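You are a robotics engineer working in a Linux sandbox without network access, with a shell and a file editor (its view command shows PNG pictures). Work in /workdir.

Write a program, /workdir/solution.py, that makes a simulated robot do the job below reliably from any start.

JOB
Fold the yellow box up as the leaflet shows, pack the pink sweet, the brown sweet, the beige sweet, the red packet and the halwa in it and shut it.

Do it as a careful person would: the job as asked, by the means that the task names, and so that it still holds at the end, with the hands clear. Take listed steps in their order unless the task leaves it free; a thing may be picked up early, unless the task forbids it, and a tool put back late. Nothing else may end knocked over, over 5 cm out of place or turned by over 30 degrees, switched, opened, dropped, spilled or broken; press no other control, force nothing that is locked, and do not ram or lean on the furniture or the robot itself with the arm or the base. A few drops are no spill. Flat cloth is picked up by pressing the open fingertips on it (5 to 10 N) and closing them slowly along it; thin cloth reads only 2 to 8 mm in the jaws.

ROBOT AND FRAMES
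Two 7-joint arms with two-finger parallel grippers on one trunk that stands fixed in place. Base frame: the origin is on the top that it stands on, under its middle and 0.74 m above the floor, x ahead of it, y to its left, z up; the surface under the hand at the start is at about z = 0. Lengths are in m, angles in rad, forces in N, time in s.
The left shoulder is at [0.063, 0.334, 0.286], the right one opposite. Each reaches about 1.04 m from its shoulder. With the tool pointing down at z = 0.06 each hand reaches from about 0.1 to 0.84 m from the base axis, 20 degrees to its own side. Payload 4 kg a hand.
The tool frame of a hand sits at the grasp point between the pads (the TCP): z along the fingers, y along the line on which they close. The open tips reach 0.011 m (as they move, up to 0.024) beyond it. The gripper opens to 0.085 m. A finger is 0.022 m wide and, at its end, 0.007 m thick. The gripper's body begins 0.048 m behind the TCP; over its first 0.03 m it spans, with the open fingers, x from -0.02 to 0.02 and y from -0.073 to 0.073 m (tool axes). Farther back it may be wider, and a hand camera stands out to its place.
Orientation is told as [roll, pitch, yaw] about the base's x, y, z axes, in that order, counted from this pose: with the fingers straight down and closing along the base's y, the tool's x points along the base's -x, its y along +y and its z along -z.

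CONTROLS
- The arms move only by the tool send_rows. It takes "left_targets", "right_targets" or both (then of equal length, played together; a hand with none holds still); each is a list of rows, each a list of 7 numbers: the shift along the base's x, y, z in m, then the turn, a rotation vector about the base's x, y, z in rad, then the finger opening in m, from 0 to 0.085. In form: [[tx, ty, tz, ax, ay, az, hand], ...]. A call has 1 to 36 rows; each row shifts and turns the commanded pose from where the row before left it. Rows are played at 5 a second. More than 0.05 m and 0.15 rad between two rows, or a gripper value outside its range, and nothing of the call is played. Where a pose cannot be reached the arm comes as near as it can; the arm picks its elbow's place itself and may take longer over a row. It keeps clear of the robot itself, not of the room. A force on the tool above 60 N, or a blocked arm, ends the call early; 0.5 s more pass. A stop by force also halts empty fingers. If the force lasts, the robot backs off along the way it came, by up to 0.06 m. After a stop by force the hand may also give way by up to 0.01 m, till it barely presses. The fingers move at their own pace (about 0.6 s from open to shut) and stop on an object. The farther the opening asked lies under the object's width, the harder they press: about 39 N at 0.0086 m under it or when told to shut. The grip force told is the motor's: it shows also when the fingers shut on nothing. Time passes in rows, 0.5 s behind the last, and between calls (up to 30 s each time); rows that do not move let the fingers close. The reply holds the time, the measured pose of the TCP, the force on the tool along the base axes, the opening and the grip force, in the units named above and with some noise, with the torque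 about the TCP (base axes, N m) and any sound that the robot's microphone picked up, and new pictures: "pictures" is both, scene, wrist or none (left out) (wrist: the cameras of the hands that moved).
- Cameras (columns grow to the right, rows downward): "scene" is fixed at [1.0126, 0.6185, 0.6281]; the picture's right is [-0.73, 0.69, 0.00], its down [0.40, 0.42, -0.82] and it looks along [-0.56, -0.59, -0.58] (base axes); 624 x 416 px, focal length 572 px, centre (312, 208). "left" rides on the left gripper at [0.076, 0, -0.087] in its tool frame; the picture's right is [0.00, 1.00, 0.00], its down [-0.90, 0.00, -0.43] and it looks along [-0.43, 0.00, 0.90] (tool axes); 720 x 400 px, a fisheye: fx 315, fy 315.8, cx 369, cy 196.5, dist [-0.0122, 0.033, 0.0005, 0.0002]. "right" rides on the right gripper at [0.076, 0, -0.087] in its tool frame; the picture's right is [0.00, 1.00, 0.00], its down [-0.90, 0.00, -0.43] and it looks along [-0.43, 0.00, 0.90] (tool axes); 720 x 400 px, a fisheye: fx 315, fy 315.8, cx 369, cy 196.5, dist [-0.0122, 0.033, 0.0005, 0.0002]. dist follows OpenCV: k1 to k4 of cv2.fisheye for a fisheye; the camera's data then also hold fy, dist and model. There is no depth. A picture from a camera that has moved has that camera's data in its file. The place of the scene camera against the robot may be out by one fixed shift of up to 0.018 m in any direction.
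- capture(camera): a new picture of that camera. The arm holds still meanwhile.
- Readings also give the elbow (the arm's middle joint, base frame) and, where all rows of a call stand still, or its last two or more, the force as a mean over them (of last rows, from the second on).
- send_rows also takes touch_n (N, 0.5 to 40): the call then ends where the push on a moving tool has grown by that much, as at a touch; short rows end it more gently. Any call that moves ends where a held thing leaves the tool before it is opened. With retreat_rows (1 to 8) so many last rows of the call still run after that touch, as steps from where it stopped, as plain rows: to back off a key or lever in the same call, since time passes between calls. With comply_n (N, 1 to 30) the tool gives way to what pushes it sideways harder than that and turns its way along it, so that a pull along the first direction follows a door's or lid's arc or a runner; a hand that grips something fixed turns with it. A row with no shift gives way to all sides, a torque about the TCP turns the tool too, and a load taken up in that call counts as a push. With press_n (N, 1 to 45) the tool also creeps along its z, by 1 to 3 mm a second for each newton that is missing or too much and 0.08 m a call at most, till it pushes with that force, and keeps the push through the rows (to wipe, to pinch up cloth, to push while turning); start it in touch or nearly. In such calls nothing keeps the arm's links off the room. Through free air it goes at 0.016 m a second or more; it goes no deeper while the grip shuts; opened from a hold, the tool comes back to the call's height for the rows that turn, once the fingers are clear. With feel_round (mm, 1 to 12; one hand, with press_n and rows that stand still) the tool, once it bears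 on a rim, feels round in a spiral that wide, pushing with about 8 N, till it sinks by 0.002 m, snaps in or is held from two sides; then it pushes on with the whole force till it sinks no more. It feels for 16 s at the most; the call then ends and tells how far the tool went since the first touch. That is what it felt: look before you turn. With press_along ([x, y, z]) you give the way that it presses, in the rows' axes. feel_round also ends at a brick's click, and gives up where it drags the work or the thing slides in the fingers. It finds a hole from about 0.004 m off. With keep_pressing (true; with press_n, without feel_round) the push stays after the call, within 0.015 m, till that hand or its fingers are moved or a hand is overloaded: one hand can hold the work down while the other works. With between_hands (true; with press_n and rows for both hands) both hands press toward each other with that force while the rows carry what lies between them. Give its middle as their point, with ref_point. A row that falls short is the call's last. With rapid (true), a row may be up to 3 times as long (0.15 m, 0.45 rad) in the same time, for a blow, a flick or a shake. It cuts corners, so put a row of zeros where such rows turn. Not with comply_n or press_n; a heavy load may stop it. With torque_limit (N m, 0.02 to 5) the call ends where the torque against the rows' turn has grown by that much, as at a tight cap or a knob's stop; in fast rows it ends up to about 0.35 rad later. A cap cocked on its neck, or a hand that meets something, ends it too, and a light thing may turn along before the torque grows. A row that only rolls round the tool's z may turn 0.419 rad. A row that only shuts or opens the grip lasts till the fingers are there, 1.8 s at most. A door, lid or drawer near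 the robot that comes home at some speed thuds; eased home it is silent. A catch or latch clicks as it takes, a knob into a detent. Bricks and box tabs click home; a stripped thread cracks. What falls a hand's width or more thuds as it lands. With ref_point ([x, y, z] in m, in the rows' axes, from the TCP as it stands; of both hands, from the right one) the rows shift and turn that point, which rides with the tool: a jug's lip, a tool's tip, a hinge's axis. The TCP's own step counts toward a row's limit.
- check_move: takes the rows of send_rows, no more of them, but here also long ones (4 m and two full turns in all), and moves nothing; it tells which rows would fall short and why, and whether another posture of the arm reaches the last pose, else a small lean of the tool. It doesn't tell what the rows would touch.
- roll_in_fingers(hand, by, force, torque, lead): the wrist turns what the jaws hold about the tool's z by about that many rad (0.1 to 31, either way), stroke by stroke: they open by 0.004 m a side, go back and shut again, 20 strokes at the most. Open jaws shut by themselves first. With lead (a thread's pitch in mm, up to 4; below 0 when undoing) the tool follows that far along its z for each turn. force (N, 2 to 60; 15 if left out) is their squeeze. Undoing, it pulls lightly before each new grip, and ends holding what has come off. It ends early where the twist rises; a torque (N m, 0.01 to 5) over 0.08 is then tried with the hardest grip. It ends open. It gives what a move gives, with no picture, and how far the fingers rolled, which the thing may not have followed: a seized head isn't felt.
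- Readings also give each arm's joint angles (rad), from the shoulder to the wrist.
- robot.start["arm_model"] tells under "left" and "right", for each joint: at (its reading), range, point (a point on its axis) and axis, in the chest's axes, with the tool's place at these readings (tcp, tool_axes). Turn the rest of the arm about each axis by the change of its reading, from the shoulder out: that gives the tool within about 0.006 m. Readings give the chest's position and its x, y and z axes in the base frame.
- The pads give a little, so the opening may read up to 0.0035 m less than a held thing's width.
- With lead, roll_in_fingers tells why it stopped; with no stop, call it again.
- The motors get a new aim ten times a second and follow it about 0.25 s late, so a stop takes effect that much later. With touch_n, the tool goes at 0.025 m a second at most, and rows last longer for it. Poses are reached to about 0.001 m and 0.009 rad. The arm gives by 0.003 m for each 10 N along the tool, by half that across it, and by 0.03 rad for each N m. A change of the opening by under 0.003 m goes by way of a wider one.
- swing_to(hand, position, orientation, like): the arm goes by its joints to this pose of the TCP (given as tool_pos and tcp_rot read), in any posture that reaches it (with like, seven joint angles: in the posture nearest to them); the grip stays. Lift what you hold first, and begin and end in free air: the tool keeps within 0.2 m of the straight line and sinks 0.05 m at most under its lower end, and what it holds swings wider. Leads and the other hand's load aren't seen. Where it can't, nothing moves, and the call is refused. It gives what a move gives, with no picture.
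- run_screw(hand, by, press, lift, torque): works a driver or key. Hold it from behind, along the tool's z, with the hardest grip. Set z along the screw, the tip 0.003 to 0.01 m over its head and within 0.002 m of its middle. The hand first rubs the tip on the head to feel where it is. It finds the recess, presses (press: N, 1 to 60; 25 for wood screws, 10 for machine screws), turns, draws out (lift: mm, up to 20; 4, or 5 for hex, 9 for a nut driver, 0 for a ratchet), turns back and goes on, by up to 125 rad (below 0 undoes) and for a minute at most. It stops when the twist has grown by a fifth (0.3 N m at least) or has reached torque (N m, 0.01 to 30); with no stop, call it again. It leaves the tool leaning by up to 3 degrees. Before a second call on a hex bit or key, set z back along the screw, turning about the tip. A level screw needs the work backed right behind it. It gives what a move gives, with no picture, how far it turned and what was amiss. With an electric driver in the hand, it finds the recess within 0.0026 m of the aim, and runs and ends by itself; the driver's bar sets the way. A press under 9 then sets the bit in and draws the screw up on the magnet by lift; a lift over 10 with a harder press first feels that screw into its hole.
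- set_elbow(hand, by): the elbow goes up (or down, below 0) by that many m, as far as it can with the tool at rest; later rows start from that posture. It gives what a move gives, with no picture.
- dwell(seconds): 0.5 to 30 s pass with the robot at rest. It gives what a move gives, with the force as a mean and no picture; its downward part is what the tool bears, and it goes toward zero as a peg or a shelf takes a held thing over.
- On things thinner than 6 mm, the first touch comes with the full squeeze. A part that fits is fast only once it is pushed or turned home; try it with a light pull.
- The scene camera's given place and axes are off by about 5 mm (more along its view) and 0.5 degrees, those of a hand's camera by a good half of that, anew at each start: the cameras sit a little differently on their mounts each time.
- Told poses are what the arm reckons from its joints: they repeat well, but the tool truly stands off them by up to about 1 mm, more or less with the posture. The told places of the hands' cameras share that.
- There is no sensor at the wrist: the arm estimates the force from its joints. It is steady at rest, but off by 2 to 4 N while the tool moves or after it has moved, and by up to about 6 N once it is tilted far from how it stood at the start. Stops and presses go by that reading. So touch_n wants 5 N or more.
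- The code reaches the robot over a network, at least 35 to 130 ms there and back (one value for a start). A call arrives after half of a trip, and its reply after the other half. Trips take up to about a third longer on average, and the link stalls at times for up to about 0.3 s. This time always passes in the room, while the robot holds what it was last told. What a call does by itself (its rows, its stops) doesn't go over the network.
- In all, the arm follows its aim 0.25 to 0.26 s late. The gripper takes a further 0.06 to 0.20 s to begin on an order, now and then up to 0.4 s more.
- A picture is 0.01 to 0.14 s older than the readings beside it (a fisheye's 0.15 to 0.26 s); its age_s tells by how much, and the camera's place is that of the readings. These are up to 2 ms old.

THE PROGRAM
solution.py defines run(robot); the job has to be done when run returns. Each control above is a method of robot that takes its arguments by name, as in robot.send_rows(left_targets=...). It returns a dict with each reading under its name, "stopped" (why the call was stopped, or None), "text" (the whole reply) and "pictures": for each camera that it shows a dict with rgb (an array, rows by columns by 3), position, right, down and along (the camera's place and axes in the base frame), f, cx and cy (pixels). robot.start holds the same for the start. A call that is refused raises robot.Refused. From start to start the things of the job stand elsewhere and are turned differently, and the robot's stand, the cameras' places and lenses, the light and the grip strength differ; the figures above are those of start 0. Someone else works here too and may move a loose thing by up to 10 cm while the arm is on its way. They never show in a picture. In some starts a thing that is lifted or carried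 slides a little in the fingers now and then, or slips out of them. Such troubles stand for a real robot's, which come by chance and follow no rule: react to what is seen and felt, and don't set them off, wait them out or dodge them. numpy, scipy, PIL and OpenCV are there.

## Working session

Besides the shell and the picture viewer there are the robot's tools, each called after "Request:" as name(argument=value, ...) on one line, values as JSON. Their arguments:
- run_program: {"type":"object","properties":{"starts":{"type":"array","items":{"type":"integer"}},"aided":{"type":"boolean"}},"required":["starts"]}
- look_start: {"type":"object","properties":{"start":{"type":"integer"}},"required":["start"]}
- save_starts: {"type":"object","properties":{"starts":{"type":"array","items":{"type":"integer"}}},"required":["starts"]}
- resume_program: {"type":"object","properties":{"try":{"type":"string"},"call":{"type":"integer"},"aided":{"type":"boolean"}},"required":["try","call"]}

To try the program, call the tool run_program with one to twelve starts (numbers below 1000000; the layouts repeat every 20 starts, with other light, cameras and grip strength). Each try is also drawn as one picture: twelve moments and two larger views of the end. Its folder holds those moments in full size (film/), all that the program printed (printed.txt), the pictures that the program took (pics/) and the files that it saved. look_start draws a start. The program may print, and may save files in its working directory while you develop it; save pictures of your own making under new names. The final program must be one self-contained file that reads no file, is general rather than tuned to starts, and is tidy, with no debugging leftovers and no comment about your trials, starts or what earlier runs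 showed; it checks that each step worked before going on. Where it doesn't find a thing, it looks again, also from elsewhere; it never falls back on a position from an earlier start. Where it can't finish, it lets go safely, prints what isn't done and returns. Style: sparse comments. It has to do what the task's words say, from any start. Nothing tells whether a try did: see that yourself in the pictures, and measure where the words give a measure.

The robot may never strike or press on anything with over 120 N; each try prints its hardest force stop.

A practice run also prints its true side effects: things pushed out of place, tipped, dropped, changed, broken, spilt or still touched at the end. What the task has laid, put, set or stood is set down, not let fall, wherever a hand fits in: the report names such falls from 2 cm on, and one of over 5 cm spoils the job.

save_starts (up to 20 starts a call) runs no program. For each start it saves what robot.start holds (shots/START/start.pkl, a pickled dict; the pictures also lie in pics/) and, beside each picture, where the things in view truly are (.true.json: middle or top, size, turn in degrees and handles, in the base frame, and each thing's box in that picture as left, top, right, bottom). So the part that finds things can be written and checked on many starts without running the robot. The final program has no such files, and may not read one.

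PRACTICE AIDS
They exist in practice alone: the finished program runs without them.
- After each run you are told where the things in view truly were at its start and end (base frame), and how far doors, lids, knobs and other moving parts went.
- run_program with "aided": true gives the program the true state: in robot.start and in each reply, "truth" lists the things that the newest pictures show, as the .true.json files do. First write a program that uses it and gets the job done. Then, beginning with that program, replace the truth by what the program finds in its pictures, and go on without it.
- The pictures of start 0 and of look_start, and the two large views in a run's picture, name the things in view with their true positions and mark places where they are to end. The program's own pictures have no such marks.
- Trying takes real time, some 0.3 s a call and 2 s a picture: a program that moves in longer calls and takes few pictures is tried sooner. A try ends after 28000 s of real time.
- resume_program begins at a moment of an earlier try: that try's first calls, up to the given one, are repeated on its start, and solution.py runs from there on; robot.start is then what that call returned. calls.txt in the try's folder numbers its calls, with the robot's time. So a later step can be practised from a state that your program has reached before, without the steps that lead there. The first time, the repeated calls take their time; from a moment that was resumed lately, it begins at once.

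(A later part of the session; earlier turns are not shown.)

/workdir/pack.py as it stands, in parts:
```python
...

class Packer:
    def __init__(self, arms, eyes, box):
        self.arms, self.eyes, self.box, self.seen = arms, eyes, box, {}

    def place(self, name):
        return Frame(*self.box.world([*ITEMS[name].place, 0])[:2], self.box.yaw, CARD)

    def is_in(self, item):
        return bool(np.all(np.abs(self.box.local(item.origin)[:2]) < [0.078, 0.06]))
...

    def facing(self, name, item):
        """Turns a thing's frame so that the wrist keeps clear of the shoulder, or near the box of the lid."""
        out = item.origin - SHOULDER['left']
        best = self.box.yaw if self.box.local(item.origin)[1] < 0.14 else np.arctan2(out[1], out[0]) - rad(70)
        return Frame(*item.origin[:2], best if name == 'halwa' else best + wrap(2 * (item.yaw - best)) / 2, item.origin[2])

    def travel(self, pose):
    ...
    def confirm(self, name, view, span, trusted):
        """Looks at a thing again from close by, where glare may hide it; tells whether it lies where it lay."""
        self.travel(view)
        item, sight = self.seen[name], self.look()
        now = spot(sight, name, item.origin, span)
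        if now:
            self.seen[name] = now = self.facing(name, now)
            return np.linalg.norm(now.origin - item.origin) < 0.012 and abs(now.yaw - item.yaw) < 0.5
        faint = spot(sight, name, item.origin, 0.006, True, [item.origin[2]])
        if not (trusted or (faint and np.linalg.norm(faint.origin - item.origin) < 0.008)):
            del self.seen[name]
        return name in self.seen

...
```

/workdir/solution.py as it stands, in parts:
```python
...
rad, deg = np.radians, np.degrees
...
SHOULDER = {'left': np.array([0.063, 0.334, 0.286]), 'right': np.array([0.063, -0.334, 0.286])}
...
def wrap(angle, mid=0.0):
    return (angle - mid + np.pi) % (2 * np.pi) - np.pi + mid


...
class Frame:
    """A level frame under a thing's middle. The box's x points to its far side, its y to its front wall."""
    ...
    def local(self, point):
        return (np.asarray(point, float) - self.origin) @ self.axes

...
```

```bash
cd /workdir && sed -n 760,1092p solution.py
```

```text
def turn_ears_in(arms, eyes, box):
    def pin_right():
        hold(arms, 'right', box, (0, -0.03), RIGHT_HOLD, [0, 0, -25])

    fold_ears(arms, eyes, box, 'right', -1, lambda: hold(arms, 'left', box, (0.045, 0.025), LEFT_HOLD, [-8, 0, -35]))
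    arms.move(left=arms.rise('left', 0.085) + [box.tool([-0.11, 0.12, 0.085], attitude(-180, 0, 24))],
              right=arms.rise('right', 0.1) + [box.tool([0, -0.1, 0.11], RIGHT_HOLD)])
    fold_ears(arms, eyes, box, 'left', 1, pin_right)
    for attempt in attempts(4, 'the sides lean outward'):
        leaning = [side for side, name in SIDES.items() if box.angle[name + ' side'] < (88 if attempt < 2 else 85)]
        if not leaning:
            break
        pin_right()
        for side in leaning:
            nudge_side(arms, box, side, 0.003 + 0.004 * attempt)
        inspect(arms, eyes, box, 'left', 0.1, {'far side': 90, 'near side': 90})


def fork(box, x, inner, outer, force=(0, 0, 0)):
    """The open left fingers with their tips at two points (y, z) of the box."""
    dy, dz = np.subtract(outer, inner)
    opening = np.hypot(dy, dz)
    pose = box.tool([x, *inner], attitude(-180, 0, deg(np.arctan2(-dz, dy))), opening, y=opening / 2)
    return pressing('left', pose, box.axes @ force)


def crease_inner_wall(arms, eyes, box):
    """With the narrow wall top pinned down, all the bend goes into the inner wall's own crease."""
    axes = attitude(-90, 3, 3)
    middle, tab = Crease('left', box, (0.015, INNER_Y), Y, INNER, axes), Crease('left', box, (0.06, INNER_Y), Y, INNER + TAB, axes)
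    for attempt in until_bent(box, 'inner wall', 30):
        with suppress(Snagged):
            arms.go('left', box.tool([0.05, 0.24, 0.11], axes))
            hold(arms, 'right', box, (-0.02, INNER_Y - 0.013), attitude(-270, -32, 0), [0, 8, -38])
            lift(arms, middle, box.angle['inner wall'], 17 + attempt)
            arms.go('left', tab.at(4, tab.clear), *[tab.beside(a) for a in range(2, 88, 5)])
            arms.robot.dwell(seconds=5)
            arms.go('left', *[tab.beside(a) for a in (65, 50, 35)], tab.at(20, tab.reach + 0.02))
        inspect(arms, eyes, box, 'left', 0.15, {'inner wall': 43}, 0.13, attitude(-90), x=0.07)
    tab = Crease('left', box, (0.05, INNER_Y), Y, INNER + TAB, attitude(-90))
    for attempt in until_bent(box, 'inner wall', 75):
        with suppress(Snagged):
            hold_floor(arms, box)
            lift(arms, tab, box.angle['inner wall'], 17)
            fold_over(arms, tab, 146 + 3 * attempt, 7, 5)
        inspect(arms, eyes, box, 'left', 0.14, {'inner wall': 84}, 0.13, tab.axes, x=0.03)


def hold_floor(arms, box):
    hold(arms, 'right', box, (0, -0.02), RIGHT_HOLD, FRONT_PIN)


def raise_front(arms, eyes, box):
    front = Crease('left', box, (0.0, FRONT_Y), Y, INNER_Y + CARD / 2 - FRONT_Y, attitude(-90), room=0.018)
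    for attempt in until_bent(box, 'front wall', 30):
        if box.angle['front wall'] < 12:
            crease_inner_wall(arms, eyes, box)
        with suppress(Snagged):
            hold_floor(arms, box)
            lift(arms, front, box.angle['front wall'], 17 + attempt)
            arms.go('left', *[front.beside(a) for a in range(2, 93, 6)])
            arms.robot.dwell(seconds=5)
            arms.go('left', *[front.beside(a) for a in (75, 60, 45)], front.at(25, front.reach + 0.02))
        inspect(arms, eyes, box, 'left', 0.17, {'front wall': 50, 'inner wall': 84})


def roll_front(arms, box):
    """One finger stands the front wall up, and the other swings the inner wall down over the ears."""
    def straddle(inner, outer, push=0):
        return fork(box, ROLL_X, np.array(inner) / 1000, np.array(outer) / 1000, -push * Y)

    def follows(inner, outer, push, widest):
        stop = arms.go('left', straddle(inner, outer, push), step=0.004, again=0)
        return stop or (np.linalg.norm(arms.lag('left')) < 0.02 and arms.width('left') < widest / 1000)

    hold_floor(arms, box)
    arms.go('right', arms.aim['right'], press_n=36, press_along=unit(box.axes @ FRONT_PIN).tolist(), keep_pressing=True)
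    with suppress(Snagged):
        arms.go('left', straddle((95, 115), (150, 63)), straddle((67, 67), (122, 15)))
        if all(follows(*stage) for stage in ROLL):
            return True
    arms.go('left', *[straddle((22, 45), (95, 28))] * 2, straddle((60, 90), (135, 55)), straddle((95, 125), (165, 85)), step=0.012)
    return False


def latch_front(arms, box):
    """The left fingers keep the double wall together while the right ones start its tabs; then both press them home."""
    def squeeze(opening, height=0.02):
        return box.tool([ROLL_X, 0.078, height], ALONG, opening)

    def press(hand, *forces):
        for force in forces:
            arms.go(hand, *[pressing(hand, top[hand], box.axes @ [0, -0.25 * force, -force])] * 5, step=0.004)

    axes = attitude(-270, -18, 0)
    top = {'left': box.tool([0.05, 0.077, 0.052], ALONG), 'right': against(box.tool([-0.075, 0.077, 0.053], axes), Z)}
    arms.go('left', squeeze(0.014), squeeze(0.007), squeeze(0.007))
    arms.go('right', *arms.rise('right', 0.075), box.tool([-0.075, -0.02, 0.08], axes))
    arms.trim('right')
    arms.go('right', top['right'].shifted(Z * 0.02), top['right'].shifted(Z * 0.006))
    press('right', 20, 32)
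    if arms.clicks < 2:
        arms.go('left', squeeze(0.007, 0.01), step=0.002)
    if arms.clicks < 2:
        press('right', 42)
    arms.go('left', squeeze(0.05))
    arms.go('left', squeeze(0.05).above(0.075))
    arms.trim('left')
    arms.go('left', *[top['left'].shifted(Z * height) for height in (0.02, 0.02, 0.004)])
    press('right', 33)
    press('left', 15, 28)
    if arms.clicks < 2:
        press('left', 40)
    arms.go('left', *arms.rise('left', 0.08))
    arms.go('right', *[top['right'].shifted(box.axes @ by) for by in (0 * Z, 0.02 * Z, [-0.02, -0.09, 0.04])], step=0.015)


def fold_front(arms, eyes, box):
    rolled = {'front wall': 90, 'wall top': 85, 'inner wall': 95}
    for attempt in attempts(6, 'the tabs do not click home'):
        if arms.clicks >= 2 or (attempt > 2 and box.angle['front wall'] > 82):
            break
        raise_front(arms, eyes, box)
        if roll_front(arms, box):
            latch_front(arms, box)
        if arms.clicks:
            box.angle.update({**rolled, 'far front ear': 90, 'near front ear': 90})
        arms.go('right', *arms.rise('right', 0.08), box.tool([-0.1, -0.16, 0.1], ALONG))
        arms.trim('right')
        inspect(arms, eyes, box, 'left', 0.04, {} if arms.clicks else rolled)
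    if arms.clicks < 2:
        print('The front wall stands, but not both tabs were heard to click.')


def carry(arms, eyes, box, goal=PACKING_PLACE):
    def grip(frame, opening):
        return frame.tool([ROLL_X, 0.078, 0.025], ALONG, opening)

    for _ in until(lambda: np.linalg.norm(box.origin - goal.origin) < 0.015, 3, 'the box cannot be slid to the tray'):
        arms.go('left', *arms.over('left', grip(box, 0.04), 0.07), grip(box, 0), grip(box, 0))
        arms.go('left', grip(goal, 0), step=0.015)
        arms.go('left', grip(goal, 0.04))
        box.put(*goal.origin[:2], goal.yaw)
        inspect(arms, eyes, box, 'left', 0.02)


def ray(angle):
    return Z * np.sin(rad(angle)) - Y * np.cos(rad(angle))


def lid_hinge(wall):
    return np.array([0, -FRONT_Y, HINGE_Z]) + WALL * ray(wall)


def corner(box, point, force=(0, 0, 0)):
    return pressing('right', box.tool(point, SLANT, x=-0.011), box.axes @ force)


def on_lid(box, wall, lid, radius, force=(0, 0, 0)):
    normal = -ray(wall + lid + 90)
    pose = against(box.tool(lid_hinge(wall) + radius * ray(wall + lid) + normal * CARD / 2, SLANT), box.axes @ normal)
    return pressing('right', pose, box.axes @ force)


def at_root(box, wall, force=0):
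    point = lid_hinge(wall) + [0, -0.0015, np.interp(wall, [30, 60], [0.009, 0.003])]
    return corner(box, point, -force * ray(wall) + min(3, wall / 3) * ray(wall + 90))


def back_off(box):
    return [at_root(box, wall) for wall in (85, 70, 55, 40, 25)] + [corner(box, [0, -0.17, 0.03])]


def slope_of(box):
    return box.angle['back wall'] + box.angle['lid']


def crease_lid(arms, eyes, box):
    """Creases the flap only so far that its spring will hold the lid, and the wings till they stand by themselves."""
    def pin(x, force):
        hold(arms, 'left', box, (x, -0.185), attitude(-90, -8, 28), force)

    crease = Crease('right', box, (0, LID_END), -Y, TUCK, attitude(-270))
    arms.go('right', box.tool([-0.01, -0.31, 0.17], ALONG))
    pin(0, [0, -11, -45])
    inspect(arms, eyes, box, 'right', -0.31)
    for attempt in until_bent(box, 'flap', 45):
        with suppress(Snagged):
            pin(0, [0, -11, -45])
            arms.go('right', box.tool([0, -0.34, 0.1], crease.axes))
            lift(arms, crease, box.angle['flap'], 16 + attempt)
            fold_over(arms, crease, 97 + 3 * attempt, 7, 4)
        inspect(arms, eyes, box, 'right', -0.31, {'flap': 59})
    for side, name in SIDES.items():
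        panel, crease = name + ' wing', Crease('right', box, (side * WING_X, -0.222), side * X, TUCK, ALONG)
        for attempt in until_bent(box, panel, 91):
            with suppress(Snagged):
                pin(-side * 0.045, [side * 11, 0, -45])
                arms.go('right', box.tool([side * 0.15, -0.28, 0.09], ALONG))
                lift(arms, crease, box.angle[panel], 15 + attempt)
                fold_over(arms, crease, 155 - 2 * side + 5 * attempt, 12, 6)
            inspect(arms, eyes, box, 'right', -0.29, {panel: 96})


def hold_front(arms, box, force):
    top = box.tool([0, 0.087, 0.0495], LEFT_HOLD)
    arms.go('left', *arms.over('left', top.shifted(Z * 0.004), 0.08), *between(top, pressing('left', top, box.axes @ force), 0.008))
    return top


def lift_lid(arms, box):
    """Takes the standing flap between the fingers and swings the lid up by it."""
    flap = box.angle['flap']

    def pinch(lid, opening, off=0.0):
        point = lid_hinge(0) + LID * ray(lid) + (0.035 + off) * ray(lid + flap)
        return Pose(box.world(point), box.axes @ attitude(-180, 0, lid + flap - 90), opening)
    arms.go('right', pinch(0, 0.03, 0.05), pinch(0, 0.03), pinch(0, 0.03), pinch(0, 0))
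    arms.go('right', *[pinch(a, 0) for a in range(4, 57, 4)])
    arms.go('right', pinch(40, 0), pinch(28, 0), pinch(24, 0.04), pinch(24, 0.04), pinch(24, 0.04, 0.04))


def lever_back(arms, box):
    """Stands the lid up, then lifts the back wall by a push at the lid's root."""
    hinge = lid_hinge(0)
    arms.go('right', corner(box, [0, -0.33, 0.13]), corner(box, [0, -0.33, 0.015]),
            *[corner(box, hinge + 0.138 * ray(a)) for a in range(6, 91, 6)])
    arms.go('right', corner(box, hinge + [0, -0.002, 0.02]), at_root(box, 0), step=0.02)
    arms.go('right', *[at_root(box, 0, force) for force in (5, 10, 13, 13)],
            *[at_root(box, wall, np.interp(wall, [25, 65], [13, 3])) for wall in range(4, 69, 4)])
    arms.go('right', on_lid(box, 75, 50, 0.011), on_lid(box, 85, 50, 0.01), step=0.005)
    arms.robot.dwell(seconds=4)
    arms.go('right', *back_off(box)[1:])


def look_at_lid(arms, eyes, box):
    inspect(arms, eyes, box, 'left', 0.08, {'back wall': 44, 'lid': 44}, 0.2)


def raise_back(arms, eyes, box):
    for _ in until_bent(box, 'back wall', 32):
        with suppress(Snagged):
            hold_front(arms, box, [0, -7, -35])
            if slope_of(box) < 10:
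                lift_lid(arms, box)
            lever_back(arms, box)
        look_at_lid(arms, eyes, box)


def push_back_home(arms, box, radius):
    """The right hand leans the back wall home, and pins the box by its top edge so that the left one is free."""
    top = hold_front(arms, box, [0, -5, -25])
    arms.go('right', back_off(box)[-1], on_lid(box, 20, 30, radius + 0.004), on_lid(box, 35, 35, radius + 0.001))
    arms.go('right', on_lid(box, 50, 42, radius), on_lid(box, 70, 50, radius - 0.001, 2 * ray(210)),
            on_lid(box, 90, 55, radius - 0.003, 4 * ray(235)), step=0.005)
    arms.go('right', on_lid(box, 90, 65, radius - 0.011, [0, 8, -18]), step=0.004)
    arms.go('left', top, top.shifted(box.axes @ [0, 0.01, 0.006]), top.shifted(box.axes @ [0, 0.05, 0.02]), step=0.012)


def lean_back(arms, eyes, box):
    for attempt in attempts(3, 'the back wall does not come upright'):
        raise_back(arms, eyes, box)
        before = box.state()
        push_back_home(arms, box, 0.005 - 0.002 * attempt)
        inspect(arms, eyes, box, 'left', 0.13, {'back wall': 89, 'lid': 66})
        moved = np.linalg.norm(box.origin[:2] - before[:2])
        if 76 < box.angle['back wall'] < 100 and 140 < slope_of(box) < 166 and moved < 0.015:
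            return
        box.adopt(before)
        arms.go('right', *back_off(box), step=0.012)
        look_at_lid(arms, eyes, box)


def lid_top(wall, slope, clear=0.0):
    return (lid_hinge(wall) + (LID - 0.022) * ray(slope) - (CARD / 2 + clear) * ray(slope + 90))[1:]


def on_flap(box, wall, slope, flap, push=0.0, clear=0.0):
    """One left finger on the lid and the other on the flap."""
    outer = lid_hinge(wall) + LID * ray(slope) + 0.022 * ray(slope + flap) - (CARD / 2 + clear) * ray(slope + flap + 90)
    return fork(box, 0, lid_top(wall, slope, clear), outer[1:], [0, -push, -push / 2])


def bend_flap(arms, eyes, box):
    """Bends the flap square to the lid; gives the way by which the left hand came."""
    lean_back(arms, eyes, box)
    stance = box.angle['back wall'], slope_of(box), box.angle['flap']
    near = on_flap(box, *stance, clear=0.012)
    way = [near.shifted(box.axes @ [0, 0.06, 0.03]), near.shifted(box.axes @ [0, 0.005, 0.02]), near]
    arms.go('left', *way)
    arms.go('left', on_flap(box, *stance), on_flap(box, 86, 158, 88, 2), step=0.004)
    return way


def turn_flap_in(arms, eyes, box):
    """With the back wall up, the flap is folded in beside the wings; then the lid may spring open for packing."""
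    way = bend_flap(arms, eyes, box)
    arms.robot.dwell(seconds=1)
    arms.go('left', way[-1], *way[::-1], box.tool([0, 0.14, 0.17], ALONG))
    arms.go('right', *back_off(box), step=0.012)
    look_at_lid(arms, eyes, box)
    if slope_of(box) > 110:
        raise Failed('the lid does not spring open')


def shut(arms, eyes, box):
    def lower(slope, lean, opening):
        return fork(box, 0, lid_top(89, slope), lid_top(89, slope) + opening * ray(180 + lean)[1:], -2 * Z)

    look_at_lid(arms, eyes, box)
    for attempt in attempts(4, 'the lid does not stay shut'):
        ajar = slope_of(box) < 168
        if ajar:
            bend_flap(arms, eyes, box)
            arms.go('left', on_flap(box, 87, 160, 108, 4), step=0.004)
            arms.go('left', on_flap(box, 87, 164, 108, 4), on_flap(box, 87, 168, 108, 4), step=0.004)
            arms.go('left', lower(169, 25, 0.034), lower(170, 5, 0.034), step=0.004)
            arms.go('left', lower(174, 0, 0.034), step=0.004)
        else:
            arms.go('left', lower(160, 0, 0.02))
        arms.go('left', lower(177, 0, 0.02), lower(180, 0, 0.001), step=0.004)
        arms.robot.dwell(seconds=2)
        away = [lower(160, 0, 0.001), box.tool([0, 0.13, 0.13], ALONG)]
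        if arms.width('left') > 0.008:
            away = [lower(slope, 0, 0.07) for slope in (170, 170, 135)] + [box.tool([0, 0.13, 0.2], ALONG)]
        arms.move(0.012, left=away, right=back_off(box) if ajar else None)
        arms.robot.dwell(seconds=5)
        box.angle.update({'back wall': 45, 'lid': 47})
        inspect(arms, eyes, box, 'left', 0.13, {'back wall': 89, 'lid': 90, 'flap': 88})
        if slope_of(box) > 176.5 - attempt:
            break
```

```bash
cd /workdir && python3 - <<'EOF'
s=open('pack.py').read()
old1='''    def facing(self, name, item):
        """Turns a thing's frame so that the wrist keeps clear of the shoulder, or near the box of the lid."""
        out = item.origin - SHOULDER['left']
        best = self.box.yaw if self.box.local(item.origin)[1] < 0.14 else np.arctan2(out[1], out[0]) - rad(70)
        return Frame(*item.origin[:2], best if name == 'halwa' else best + wrap(2 * (item.yaw - best)) / 2, item.origin[2])
'''
new1='''    def facing(self, name, item):
        """Turns a thing's frame so that the wrist keeps clear of the shoulder, or near the box of the lid."""
        out = item.origin - SHOULDER['left']
        near_box = self.box.local(item.origin)[1] < 0.14
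        return turned_toward(self.box.yaw if near_box else np.arctan2(out[1], out[0]) - rad(70), name, item)
'''
assert old1 in s
s=s.replace(old1,new1)
old2='''class Packer:'''
new2='''def turned_toward(yaw, name, item):
    """Of the frames in which a thing can be gripped, the one nearest to this yaw."""
    return Frame(*item.origin[:2], yaw if name == 'halwa' else yaw + wrap(2 * (item.yaw - yaw)) / 2, item.origin[2])


class Packer:'''
assert s.count(old2)==1
s=s.replace(old2,new2)
old3='''            self.seen[name] = now = self.facing(name, now)
            return np.linalg.norm(now.origin - item.origin) < 0.012 and abs(now.yaw - item.yaw) < 0.5
'''
new3='''            now = turned_toward(item.yaw, name, now)
            unmoved = np.linalg.norm(now.origin - item.origin) < 0.012 and abs(now.yaw - item.yaw) < 0.5
            self.seen[name] = now if unmoved else self.facing(name, now)
            return unmoved
'''
assert old3 in s
s=s.replace(old3,new3)
open('pack.py','w').write(s)
EOF
python3 final.py | tail -3; diff old/v060/final_solution.py solution.py; python3 -c "import ast;ast.parse(open('solution.py').read())"; mkdir -p old/v062 && cp solution.py old/v062/final_solution.py
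```

```text
unused globals []
unused methods []
1332 lines, longest 132
1103a1104,1108
> def turned_toward(yaw, name, item):
>     """Of the frames in which a thing can be gripped, the one nearest to this yaw."""
>     return Frame(*item.origin[:2], yaw if name == 'halwa' else yaw + wrap(2 * (item.yaw - yaw)) / 2, item.origin[2])
> 
> 
1122,1123c1127,1128
<         best = self.box.yaw if self.box.local(item.origin)[1] < 0.14 else np.arctan2(out[1], out[0]) - rad(70)
<         return Frame(*item.origin[:2], best if name == 'halwa' else best + wrap(2 * (item.yaw - best)) / 2, item.origin[2])
---
>         near_box = self.box.local(item.origin)[1] < 0.14
>         return turned_toward(self.box.yaw if near_box else np.arctan2(out[1], out[0]) - rad(70), name, item)
1164,1165c1169,1172
<             self.seen[name] = now = self.facing(name, now)
<             return np.linalg.norm(now.origin - item.origin) < 0.012 and abs(now.yaw - item.yaw) < 0.5
---
>             now = turned_toward(item.yaw, name, now)
>             unmoved = np.linalg.norm(now.origin - item.origin) < 0.012 and abs(now.yaw - item.yaw) < 0.5
>             self.seen[name] = now if unmoved else self.facing(name, now)
>             return unmoved
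```

Request:
run_program(starts=[188,170,171,172,173,174,175,176,177,178,179])

```text
start 188: the program ran to its end; ended at 663 s after 274 calls; force stops 0; side effects: none; picture: runs/062_start188/film.png
truly, at the start (base frame, m): yellow box middle [0.551, 0.004, 0.002], turned -151.0 degrees; sweet middle [0.476, 0.461, 0.014], turned -76.0 degrees; yellow box inside top [0.552, 0.003, 0.003], turned -151.0 degrees; sweet middle [0.498, 0.368, 0.014], turned -76.0 degrees; sweet middle [0.52, 0.276, 0.013], turned -76.0 degrees; red packet middle [0.429, 0.303, 0.014], turned -76.0 degrees; halwa middle [0.406, 0.401, 0.015], turned -166.0 degrees; sweet box leaflet middle [0.259, -0.05, 0.133], turned 97.0 degrees; yellow box right front ear middle [0.393, 0.041, 0.002], turned to -0.0 degrees (shut 90.0, open 0.0); sweet tray middle [0.456, 0.361, 0.005], turned -166.0 degrees; yellow box right side middle [0.445, -0.054, 0.002], turned to 0.0 degrees (shut 90.0, open 0.0); yellow box right back ear middle [0.495, -0.146, 0.002], turned to 0.0 degrees (shut 90.0, open 0.0); yellow box front wall middle [0.5, 0.097, 0.002], turned to -0.0 degrees (shut 90.0, open 0.0); yellow box wall top middle [0.487, 0.121, 0.002], turned to -0.0 degrees (shut 90.0, open 0.0); yellow box inner wall middle [0.474, 0.144, 0.002], turned to -0.0 degrees (shut 90.0, open 0.0); yellow box back wall middle [0.601, -0.089, 0.002], turned to -0.0 degrees (shut 90.0, open 0.0)
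truly, at the end (base frame, m): yellow box inside top [0.576, -0.048, 0.003], turned -180.0 degrees; yellow box wall top middle [0.576, 0.033, 0.05], turned to 84.6 degrees (shut 90.0, open 0.0); yellow box front wall middle [0.576, 0.036, 0.026], turned to 89.4 degrees (shut 90.0, open 0.0); yellow box inner wall middle [0.576, 0.029, 0.027], turned to 94.5 degrees (shut 90.0, open 0.0); yellow box lid flap middle [0.576, 0.025, 0.026], turned to 87.5 degrees (shut 90.0, open 0.0); yellow box lid middle [0.576, -0.052, 0.048], turned to 92.5 degrees (shut 90.0, open 0.0); yellow box back wall middle [0.577, -0.128, 0.026], turned to 89.0 degrees (shut 90.0, open 0.0); yellow box left back ear middle [0.646, -0.124, 0.026], turned to 89.5 degrees (shut 90.0, open 0.0); yellow box right side middle [0.48, -0.046, 0.026], turned to 89.4 degrees (shut 90.0, open 0.0); yellow box left lid wing middle [0.666, -0.049, 0.029], turned to 97.7 degrees (shut 90.0, open 0.0); yellow box left side middle [0.673, -0.046, 0.026], turned to 89.4 degrees (shut 90.0, open 0.0); sweet box leaflet middle [0.259, -0.05, 0.133], turned 97.0 degrees; sweet tray middle [0.456, 0.361, 0.005], turned -166.0 degrees
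truly, parts that move: yellow box right front ear turns from 90 (shut) to 0 (open) degrees: -0 at the start, -67.6 to 144.8 on the way, 89.6 at the end; yellow box right side turns from 90 (shut) to 0 (open) degrees: 0 at the start, 0 to 157.5 on the way, 89.4 at the end; yellow box right back ear turns from 90 (shut) to 0 (open) degrees: 0 at the start, -67.6 to 145.4 on the way, 89.5 at the end; yellow box front wall turns from 90 (shut) to 0 (open) degrees: -0 at the start, -0.3 to 90.6 on the way, 89.4 at the end; yellow box wall top turns from 90 (shut) to 0 (open) degrees: -0 at the start, -0 to 91.2 on the way, 84.6 at the end; yellow box inner wall turns from 90 (shut) to 0 (open) degrees: -0 at the start, -0.4 to 144.3 on the way, 94.5 at the end; yellow box back wall turns from 90 (shut) to 0 (open) degrees: -0 at the start, -0.4 to 90.5 on the way, 89 at the end; yellow box right lid wing turns from 90 (shut) to 0 (open) degrees: 0 at the start, 0 to 164.7 on the way, 97 at the end
The box is folded, packed and shut.

start 170: the program ran to its end; ended at 659 s after 266 calls; force stops 0; side effects: none; picture: runs/062_start170/film.png
truly, at the start (base frame, m): yellow box middle [0.576, -0.124, 0.002], turned -167.0 degrees; sweet middle [0.373, 0.31, 0.014], turned -25.0 degrees; yellow box inside top [0.577, -0.125, 0.003], turned -167.0 degrees; sweet middle [0.459, 0.269, 0.014], turned -25.0 degrees; sweet middle [0.545, 0.229, 0.013], turned -25.0 degrees; red packet middle [0.467, 0.175, 0.014], turned -25.0 degrees; halwa middle [0.376, 0.218, 0.015], turned -115.0 degrees; yellow box right front ear middle [0.435, -0.046, 0.002], turned to -0.0 degrees (shut 90.0, open 0.0); yellow box front wall middle [0.553, -0.02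, 0.002], turned to -0.0 degrees (shut 90.0, open 0.0); sweet box leaflet middle [0.276, -0.16, 0.133], turned 94.0 degrees; yellow box wall top middle [0.547, 0.006, 0.002], turned to -0.0 degrees (shut 90.0, open 0.0); yellow box inner wall middle [0.541, 0.032, 0.002], turned to 0.0 degrees (shut 90.0, open 0.0); yellow box right side middle [0.459, -0.151, 0.002], turned to 0.0 degrees (shut 90.0, open 0.0); yellow box right back ear middle [0.483, -0.253, 0.002], turned to 0.0 degrees (shut 90.0, open 0.0); yellow box left front ear middle [0.67, 0.008, 0.002], turned to -0.0 degrees (shut 90.0, open 0.0); yellow box back wall middle [0.6, -0.227, 0.002], turned to -0.0 degrees (shut 90.0, open 0.0)
truly, at the end (base frame, m): yellow box middle [0.571, -0.048, 0.002], turned -180.0 degrees; yellow box inside top [0.571, -0.05, 0.003], turned -180.0 degrees; yellow box wall top middle [0.571, 0.03, 0.05], turned to 84.8 degrees (shut 90.0, open 0.0); yellow box front wall middle [0.571, 0.034, 0.026], turned to 89.4 degrees (shut 90.0, open 0.0); yellow box inner wall middle [0.571, 0.026, 0.027], turned to 94.3 degrees (shut 90.0, open 0.0); yellow box lid flap middle [0.571, 0.022, 0.026], turned to 86.4 degrees (shut 90.0, open 0.0); yellow box lid middle [0.571, -0.055, 0.047], turned to 93.4 degrees (shut 90.0, open 0.0); yellow box back wall middle [0.572, -0.131, 0.026], turned to 88.1 degrees (shut 90.0, open 0.0); yellow box left back ear middle [0.642, -0.126, 0.026], turned to 89.4 degrees (shut 90.0, open 0.0); yellow box right side middle [0.475, -0.049, 0.026], turned to 89.4 degrees (shut 90.0, open 0.0); yellow box left lid wing middle [0.66, -0.052, 0.029], turned to 99.1 degrees (shut 90.0, open 0.0); yellow box left side middle [0.668, -0.048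, 0.026], turned to 89.4 degrees (shut 90.0, open 0.0); sweet tray middle [0.439, 0.232, 0.005], turned -115.0 degrees; sweet box leaflet middle [0.276, -0.16, 0.133], turned 94.0 degrees
truly, parts that move: yellow box right front ear turns from 90 (shut) to 0 (open) degrees: -0 at the start, -66.8 to 144.1 on the way, 89.6 at the end; yellow box front wall turns from 90 (shut) to 0 (open) degrees: -0 at the start, -0.3 to 90.6 on the way, 89.4 at the end; yellow box wall top turns from 90 (shut) to 0 (open) degrees: -0 at the start, -0 to 91.6 on the way, 84.8 at the end; yellow box inner wall turns from 90 (shut) to 0 (open) degrees: 0 at the start, -0.3 to 145.4 on the way, 94.3 at the end; yellow box right side turns from 90 (shut) to 0 (open) degrees: 0 at the start, 0 to 157.2 on the way, 89.4 at the end; yellow box right back ear turns from 90 (shut) to 0 (open) degrees: 0 at the start, -66.7 to 143.2 on the way, 89.4 at the end; yellow box left front ear turns from 90 (shut) to 0 (open) degrees: -0 at the start, -62.5 to 146 on the way, 89.6 at the end; yellow box back wall turns from 90 (shut) to 0 (open) degrees: -0 at the start, -0.1 to 90.5 on the way, 88.1 at the end
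The box is folded, packed and shut.

start 171: the program ran to its end; ended at 654 s after 272 calls; force stops 0; side effects: none; picture: runs/062_start171/film.png
truly, at the start (base frame, m): yellow box middle [0.6, 0.009, 0.002], turned 149.0 degrees; sweet middle [0.296, 0.451, 0.014], turned -13.0 degrees; yellow box inside top [0.599, 0.007, 0.003], turned 149.0 degrees; sweet middle [0.389, 0.429, 0.014], turned -13.0 degrees; sweet middle [0.481, 0.408, 0.013], turned -13.0 degrees; red packet middle [0.416, 0.339, 0.014], turned -13.0 degrees; halwa middle [0.318, 0.361, 0.015], turned -103.0 degrees; sweet box leaflet middle [0.263, -0.007, 0.133], turned 78.0 degrees; yellow box right back ear middle [0.442, -0.018, 0.002], turned to 0.0 degrees (shut 90.0, open 0.0); yellow box right side middle [0.497, 0.072, 0.002], turned to 0.0 degrees (shut 90.0, open 0.0); yellow box right lid wing middle [0.396, -0.112, 0.002], turned to 0.0 degrees (shut 90.0, open 0.0); yellow box back wall middle [0.545, -0.082, 0.002], turned to -0.0 degrees (shut 90.0, open 0.0); yellow box lid middle [0.492, -0.167, 0.002], turned to 0.0 degrees (shut 90.0, open 0.0); yellow box right front ear middle [0.553, 0.163, 0.002], turned to -0.0 degrees (shut 90.0, open 0.0); sweet tray middle [0.376, 0.389, 0.005], turned -103.0 degrees; yellow box lid flap middle [0.442, -0.249, 0.002], turned to 0.0 degrees (shut 90.0, open 0.0)
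truly, at the end (base frame, m): yellow box inside top [0.573, -0.042, 0.003], turned -179.0 degrees; yellow box wall top middle [0.572, 0.038, 0.05], turned to 85.0 degrees (shut 90.0, open 0.0); yellow box front wall middle [0.572, 0.041, 0.026], turned to 89.4 degrees (shut 90.0, open 0.0); yellow box inner wall middle [0.572, 0.034, 0.027], turned to 94.2 degrees (shut 90.0, open 0.0); yellow box lid flap middle [0.572, 0.03, 0.027], turned to 86.0 degrees (shut 90.0, open 0.0); yellow box lid middle [0.573, -0.048, 0.048], turned to 93.7 degrees (shut 90.0, open 0.0); yellow box back wall middle [0.574, -0.123, 0.026], turned to 87.4 degrees (shut 90.0, open 0.0); yellow box left back ear middle [0.644, -0.118, 0.026], turned to 89.4 degrees (shut 90.0, open 0.0); yellow box right side middle [0.477, -0.042, 0.026], turned to 89.4 degrees (shut 90.0, open 0.0); yellow box left lid wing middle [0.664, -0.044, 0.03], turned to 93.9 degrees (shut 90.0, open 0.0); yellow box left side middle [0.67, -0.039, 0.026], turned to 89.4 degrees (shut 90.0, open 0.0); sweet box leaflet middle [0.263, -0.007, 0.133], turned 78.0 degrees; sweet tray middle [0.376, 0.389, 0.005], turned -103.0 degrees
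truly, parts that move: yellow box right back ear turns from 90 (shut) to 0 (open) degrees: 0 at the start, -68 to 144.8 on the way, 89.4 at the end; yellow box right side turns from 90 (shut) to 0 (open) degrees: 0 at the start, 0 to 157.6 on the way, 89.4 at the end; yellow box right lid wing turns from 90 (shut) to 0 (open) degrees: 0 at the start, 0 to 159.8 on the way, 93.3 at the end; yellow box back wall turns from 90 (shut) to 0 (open) degrees: -0 at the start, -0.1 to 88.9 on the way, 87.4 at the end; yellow box lid turns from 90 (shut) to 0 (open) degrees: 0 at the start, -0.1 to 93.7 on the way, 93.7 at the end; yellow box right front ear turns from 90 (shut) to 0 (open) degrees: -0 at the start, -68.1 to 144.2 on the way, 89.6 at the end; yellow box lid flap turns from 90 (shut) to 0 (open) degrees: 0 at the start, 0 to 108.5 on the way, 86 at the end; yellow box left lid wing turns from 90 (shut) to 0 (open) degrees: 0 at the start, 0 to 162.6 on the way, 93.9 at the end
The box is folded, packed and shut.

start 172: the program ran to its end; ended at 690 s after 285 calls; force stops 0; side effects: none; picture: runs/062_start172/film.png
truly, at the start (base frame, m): yellow box middle [0.612, 0.002, 0.002], turned -171.0 degrees; sweet middle [0.491, 0.262, 0.014], turned 130.0 degrees; yellow box inside top [0.612, 0.001, 0.003], turned -171.0 degrees; sweet middle [0.43, 0.335, 0.014], turned 130.0 degrees; sweet middle [0.369, 0.408, 0.013], turned 130.0 degrees; red packet middle [0.463, 0.424, 0.014], turned 130.0 degrees; halwa middle [0.527, 0.347, 0.015], turned 40.0 degrees; sweet tray middle [0.464, 0.36, 0.005], turned 40.0 degrees; sweet box leaflet middle [0.25, -0.098, 0.133], turned 98.0 degrees; yellow box right front ear middle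 [0.476, 0.09, 0.002], turned to -0.0 degrees (shut 90.0, open 0.0); yellow box right side middle [0.493, -0.016, 0.002], turned to 0.0 degrees (shut 90.0, open 0.0); yellow box right back ear middle [0.509, -0.12, 0.002], turned to 0.0 degrees (shut 90.0, open 0.0); yellow box front wall middle [0.596, 0.107, 0.002], turned to -0.0 degrees (shut 90.0, open 0.0); yellow box wall top middle [0.592, 0.134, 0.002], turned to -0.0 degrees (shut 90.0, open 0.0); yellow box inner wall middle [0.588, 0.16, 0.002], turned to -0.0 degrees (shut 90.0, open 0.0); yellow box back wall middle [0.628, -0.102, 0.002], turned to -0.0 degrees (shut 90.0, open 0.0)
truly, at the end (base frame, m): yellow box inside top [0.574, -0.044, 0.003], turned -180.0 degrees; yellow box wall top middle [0.573, 0.036, 0.05], turned to 83.3 degrees (shut 90.0, open 0.0); yellow box front wall middle [0.573, 0.039, 0.026], turned to 89.5 degrees (shut 90.0, open 0.0); yellow box inner wall middle [0.573, 0.032, 0.027], turned to 96.1 degrees (shut 90.0, open 0.0); yellow box lid flap middle [0.573, 0.028, 0.027], turned to 85.7 degrees (shut 90.0, open 0.0); yellow box back wall middle [0.574, -0.125, 0.026], turned to 87.4 degrees (shut 90.0, open 0.0); yellow box lid middle [0.574, -0.05, 0.048], turned to 93.6 degrees (shut 90.0, open 0.0); yellow box left back ear middle [0.644, -0.121, 0.026], turned to 89.4 degrees (shut 90.0, open 0.0); yellow box right side middle [0.477, -0.043, 0.026], turned to 89.4 degrees (shut 90.0, open 0.0); yellow box left lid wing middle [0.664, -0.046, 0.03], turned to 95.0 degrees (shut 90.0, open 0.0); yellow box left side middle [0.67, -0.042, 0.026], turned to 89.4 degrees (shut 90.0, open 0.0); sweet tray middle [0.464, 0.36, 0.005], turned 40.0 degrees; sweet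 box leaflet middle [0.25, -0.098, 0.133], turned 98.0 degrees
truly, parts that move: yellow box right front ear turns from 90 (shut) to 0 (open) degrees: -0 at the start, -68.2 to 145.6 on the way, 89.6 at the end; yellow box right side turns from 90 (shut) to 0 (open) degrees: 0 at the start, 0 to 157.6 on the way, 89.4 at the end; yellow box right back ear turns from 90 (shut) to 0 (open) degrees: 0 at the start, -68.2 to 144.8 on the way, 89.4 at the end; yellow box front wall turns from 90 (shut) to 0 (open) degrees: -0 at the start, -0.3 to 90.6 on the way, 89.5 at the end; yellow box wall top turns from 90 (shut) to 0 (open) degrees: -0 at the start, -0 to 90.5 on the way, 83.3 at the end; yellow box inner wall turns from 90 (shut) to 0 (open) degrees: -0 at the start, -0.4 to 148.2 on the way, 96.1 at the end; yellow box back wall turns from 90 (shut) to 0 (open) degrees: -0 at the start, -0.4 to 90.5 on the way, 87.4 at the end; yellow box right lid wing turns from 90 (shut) to 0 (open) degrees: 0 at the start, 0 to 161.8 on the way, 95.2 at the end
The box is folded, packed and shut.

start 173: the program ran to its end; ended at 638 s after 267 calls; force stops 0; side effects: none; picture: runs/062_start173/film.png
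truly, at the start (base frame, m): yellow box middle [0.564, 0.013, 0.002], turned 152.0 degrees; sweet middle [0.621, 0.271, 0.014], turned -179.0 degrees; yellow box inside top [0.563, 0.011, 0.003], turned 152.0 degrees; sweet middle [0.526, 0.27, 0.014], turned -179.0 degrees; sweet middle [0.431, 0.269, 0.013], turned -179.0 degrees; red packet middle [0.478, 0.351, 0.014], turned -179.0 degrees; halwa middle [0.578, 0.353, 0.015], turned 91.0 degrees; sweet box leaflet middle [0.248, -0.042, 0.133], turned 75.0 degrees; sweet tray middle [0.528, 0.312, 0.005], turned 91.0 degrees; yellow box right back ear middle [0.408, -0.023, 0.002], turned to 0.0 degrees (shut 90.0, open 0.0); yellow box right lid wing middle [0.367, -0.119, 0.002], turned to 0.0 degrees (shut 90.0, open 0.0); yellow box right side middle [0.458, 0.07, 0.002], turned to 0.0 degrees (shut 90.0, open 0.0); yellow box back wall middle [0.514, -0.08, 0.002], turned to -0.0 degrees (shut 90.0, open 0.0); yellow box lid middle [0.466, -0.169, 0.002], turned to 0.0 degrees (shut 90.0, open 0.0); yellow box lid flap middle [0.42, -0.253, 0.002], turned to 0.0 degrees (shut 90.0, open 0.0); yellow box right front ear middle [0.509, 0.165, 0.002], turned to -0.0 degrees (shut 90.0, open 0.0)
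truly, at the end (base frame, m): yellow box inside top [0.574, -0.047, 0.003], turned -180.0 degrees; yellow box wall top middle [0.574, 0.033, 0.05], turned to 83.9 degrees (shut 90.0, open 0.0); yellow box front wall middle [0.574, 0.036, 0.026], turned to 89.4 degrees (shut 90.0, open 0.0); yellow box inner wall middle [0.574, 0.029, 0.027], turned to 95.3 degrees (shut 90.0, open 0.0); yellow box lid flap middle [0.574, 0.025, 0.025], turned to 86.0 degrees (shut 90.0, open 0.0); yellow box back wall middle [0.575, -0.128, 0.026], turned to 88.1 degrees (shut 90.0, open 0.0); yellow box lid middle [0.574, -0.052, 0.047], turned to 93.7 degrees (shut 90.0, open 0.0); yellow box left back ear middle [0.644, -0.124, 0.026], turned to 89.4 degrees (shut 90.0, open 0.0); yellow box right side middle [0.478, -0.046, 0.026], turned to 89.5 degrees (shut 90.0, open 0.0); yellow box left lid wing middle [0.665, -0.049, 0.029], turned to 94.6 degrees (shut 90.0, open 0.0); yellow box left side middle [0.671, -0.045, 0.026], turned to 89.5 degrees (shut 90.0, open 0.0); sweet tray middle [0.528, 0.312, 0.005], turned 91.0 degrees; sweet box leaflet middle [0.248, -0.042, 0.133], turned 75.0 degrees
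truly, parts that move: yellow box right back ear turns from 90 (shut) to 0 (open) degrees: 0 at the start, -68 to 144.6 on the way, 89.4 at the end; yellow box right lid wing turns from 90 (shut) to 0 (open) degrees: 0 at the start, 0 to 165.9 on the way, 96.7 at the end; yellow box right side turns from 90 (shut) to 0 (open) degrees: 0 at the start, 0 to 157.6 on the way, 89.5 at the end; yellow box back wall turns from 90 (shut) to 0 (open) degrees: -0 at the start, -0.1 to 90.5 on the way, 88.1 at the end; yellow box lid turns from 90 (shut) to 0 (open) degrees: 0 at the start, -0.1 to 93.7 on the way, 93.7 at the end; yellow box lid flap turns from 90 (shut) to 0 (open) degrees: 0 at the start, 0 to 107.3 on the way, 86 at the end; yellow box right front ear turns from 90 (shut) to 0 (open) degrees: -0 at the start, -68 to 144 on the way, 89.6 at the end; yellow box left lid wing turns from 90 (shut) to 0 (open) degrees: 0 at the start, 0 to 162.2 on the way, 94.6 at the end
The box is folded, packed and shut.

start 174: the program ran to its end; ended at 659 s after 277 calls; force stops 0; side effects: none; picture: runs/062_start174/film.png
truly, at the start (base frame, m): yellow box middle [0.546, 0.046, 0.002], turned 168.0 degrees; sweet middle [0.539, 0.415, 0.014], turned 173.0 degrees; yellow box inside top [0.545, 0.045, 0.003], turned 168.0 degrees; sweet middle [0.445, 0.428, 0.014], turned 173.0 degrees; sweet middle [0.351, 0.44, 0.013], turned 173.0 degrees; red packet middle [0.409, 0.515, 0.014], turned 173.0 degrees; halwa middle [0.508, 0.502, 0.015], turned 83.0 degrees; sweet tray middle [0.453, 0.469, 0.005], turned 83.0 degrees; sweet box leaflet middle [0.196, -0.029, 0.133], turned 80.0 degrees; yellow box right side middle [0.427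, 0.071, 0.002], turned to 0.0 degrees (shut 90.0, open 0.0); yellow box right back ear middle [0.406, -0.032, 0.002], turned to 0.0 degrees (shut 90.0, open 0.0); yellow box right front ear middle [0.449, 0.176, 0.002], turned to -0.0 degrees (shut 90.0, open 0.0); yellow box back wall middle [0.524, -0.057, 0.002], turned to -0.0 degrees (shut 90.0, open 0.0); yellow box right lid wing middle [0.395, -0.136, 0.002], turned to 0.0 degrees (shut 90.0, open 0.0); yellow box front wall middle [0.567, 0.15, 0.002], turned to -0.0 degrees (shut 90.0, open 0.0); yellow box wall top middle [0.573, 0.177, 0.002], turned to -0.0 degrees (shut 90.0, open 0.0)
truly, at the end (base frame, m): yellow box inside top [0.577, -0.037, 0.003], turned 180.0 degrees; yellow box wall top middle [0.577, 0.043, 0.05], turned to 84.4 degrees (shut 90.0, open 0.0); yellow box front wall middle [0.577, 0.047, 0.026], turned to 89.4 degrees (shut 90.0, open 0.0); yellow box lid flap middle [0.577, 0.036, 0.028], turned to 87.3 degrees (shut 90.0, open 0.0); yellow box inner wall middle [0.577, 0.04, 0.027], turned to 95.4 degrees (shut 90.0, open 0.0); yellow box lid middle [0.577, -0.041, 0.049], turned to 91.9 degrees (shut 90.0, open 0.0); yellow box back wall middle [0.576, -0.117, 0.026], turned to 88.8 degrees (shut 90.0, open 0.0); yellow box left back ear middle [0.646, -0.114, 0.026], turned to 89.5 degrees (shut 90.0, open 0.0); yellow box right lid wing middle [0.487, -0.038, 0.03], turned to 98.2 degrees (shut 90.0, open 0.0); yellow box right side middle [0.48, -0.035, 0.026], turned to 89.3 degrees (shut 90.0, open 0.0); yellow box left lid wing middle [0.666, -0.039, 0.03], turned to 98.7 degrees (shut 90.0, open 0.0); yellow box left side middle [0.673, -0.036, 0.026], turned to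 89.3 degrees (shut 90.0, open 0.0); sweet box leaflet middle [0.196, -0.029, 0.133], turned 80.0 degrees
truly, parts that move: yellow box right side turns from 90 (shut) to 0 (open) degrees: 0 at the start, 0 to 156.2 on the way, 89.3 at the end; yellow box right back ear turns from 90 (shut) to 0 (open) degrees: 0 at the start, -63.6 to 143.6 on the way, 89.5 at the end; yellow box right front ear turns from 90 (shut) to 0 (open) degrees: -0 at the start, -63.6 to 148 on the way, 89.6 at the end; yellow box back wall turns from 90 (shut) to 0 (open) degrees: -0 at the start, -0.1 to 90.5 on the way, 88.8 at the end; yellow box right lid wing turns from 90 (shut) to 0 (open) degrees: 0 at the start, 0 to 167.2 on the way, 98.2 at the end; yellow box front wall turns from 90 (shut) to 0 (open) degrees: -0 at the start, -0.3 to 90.6 on the way, 89.4 at the end; yellow box wall top turns from 90 (shut) to 0 (open) degrees: -0 at the start, -0 to 90.7 on the way, 84.4 at the end; yellow box lid turns from 90 (shut) to 0 (open) degrees: 0 at the start, -0.2 to 91.9 on the way, 91.9 at the end
The box is folded, packed and shut.

start 175: the program ran to its end; ended at 655 s after 269 calls; force stops 0; side effects: none; picture: runs/062_start175/film.png
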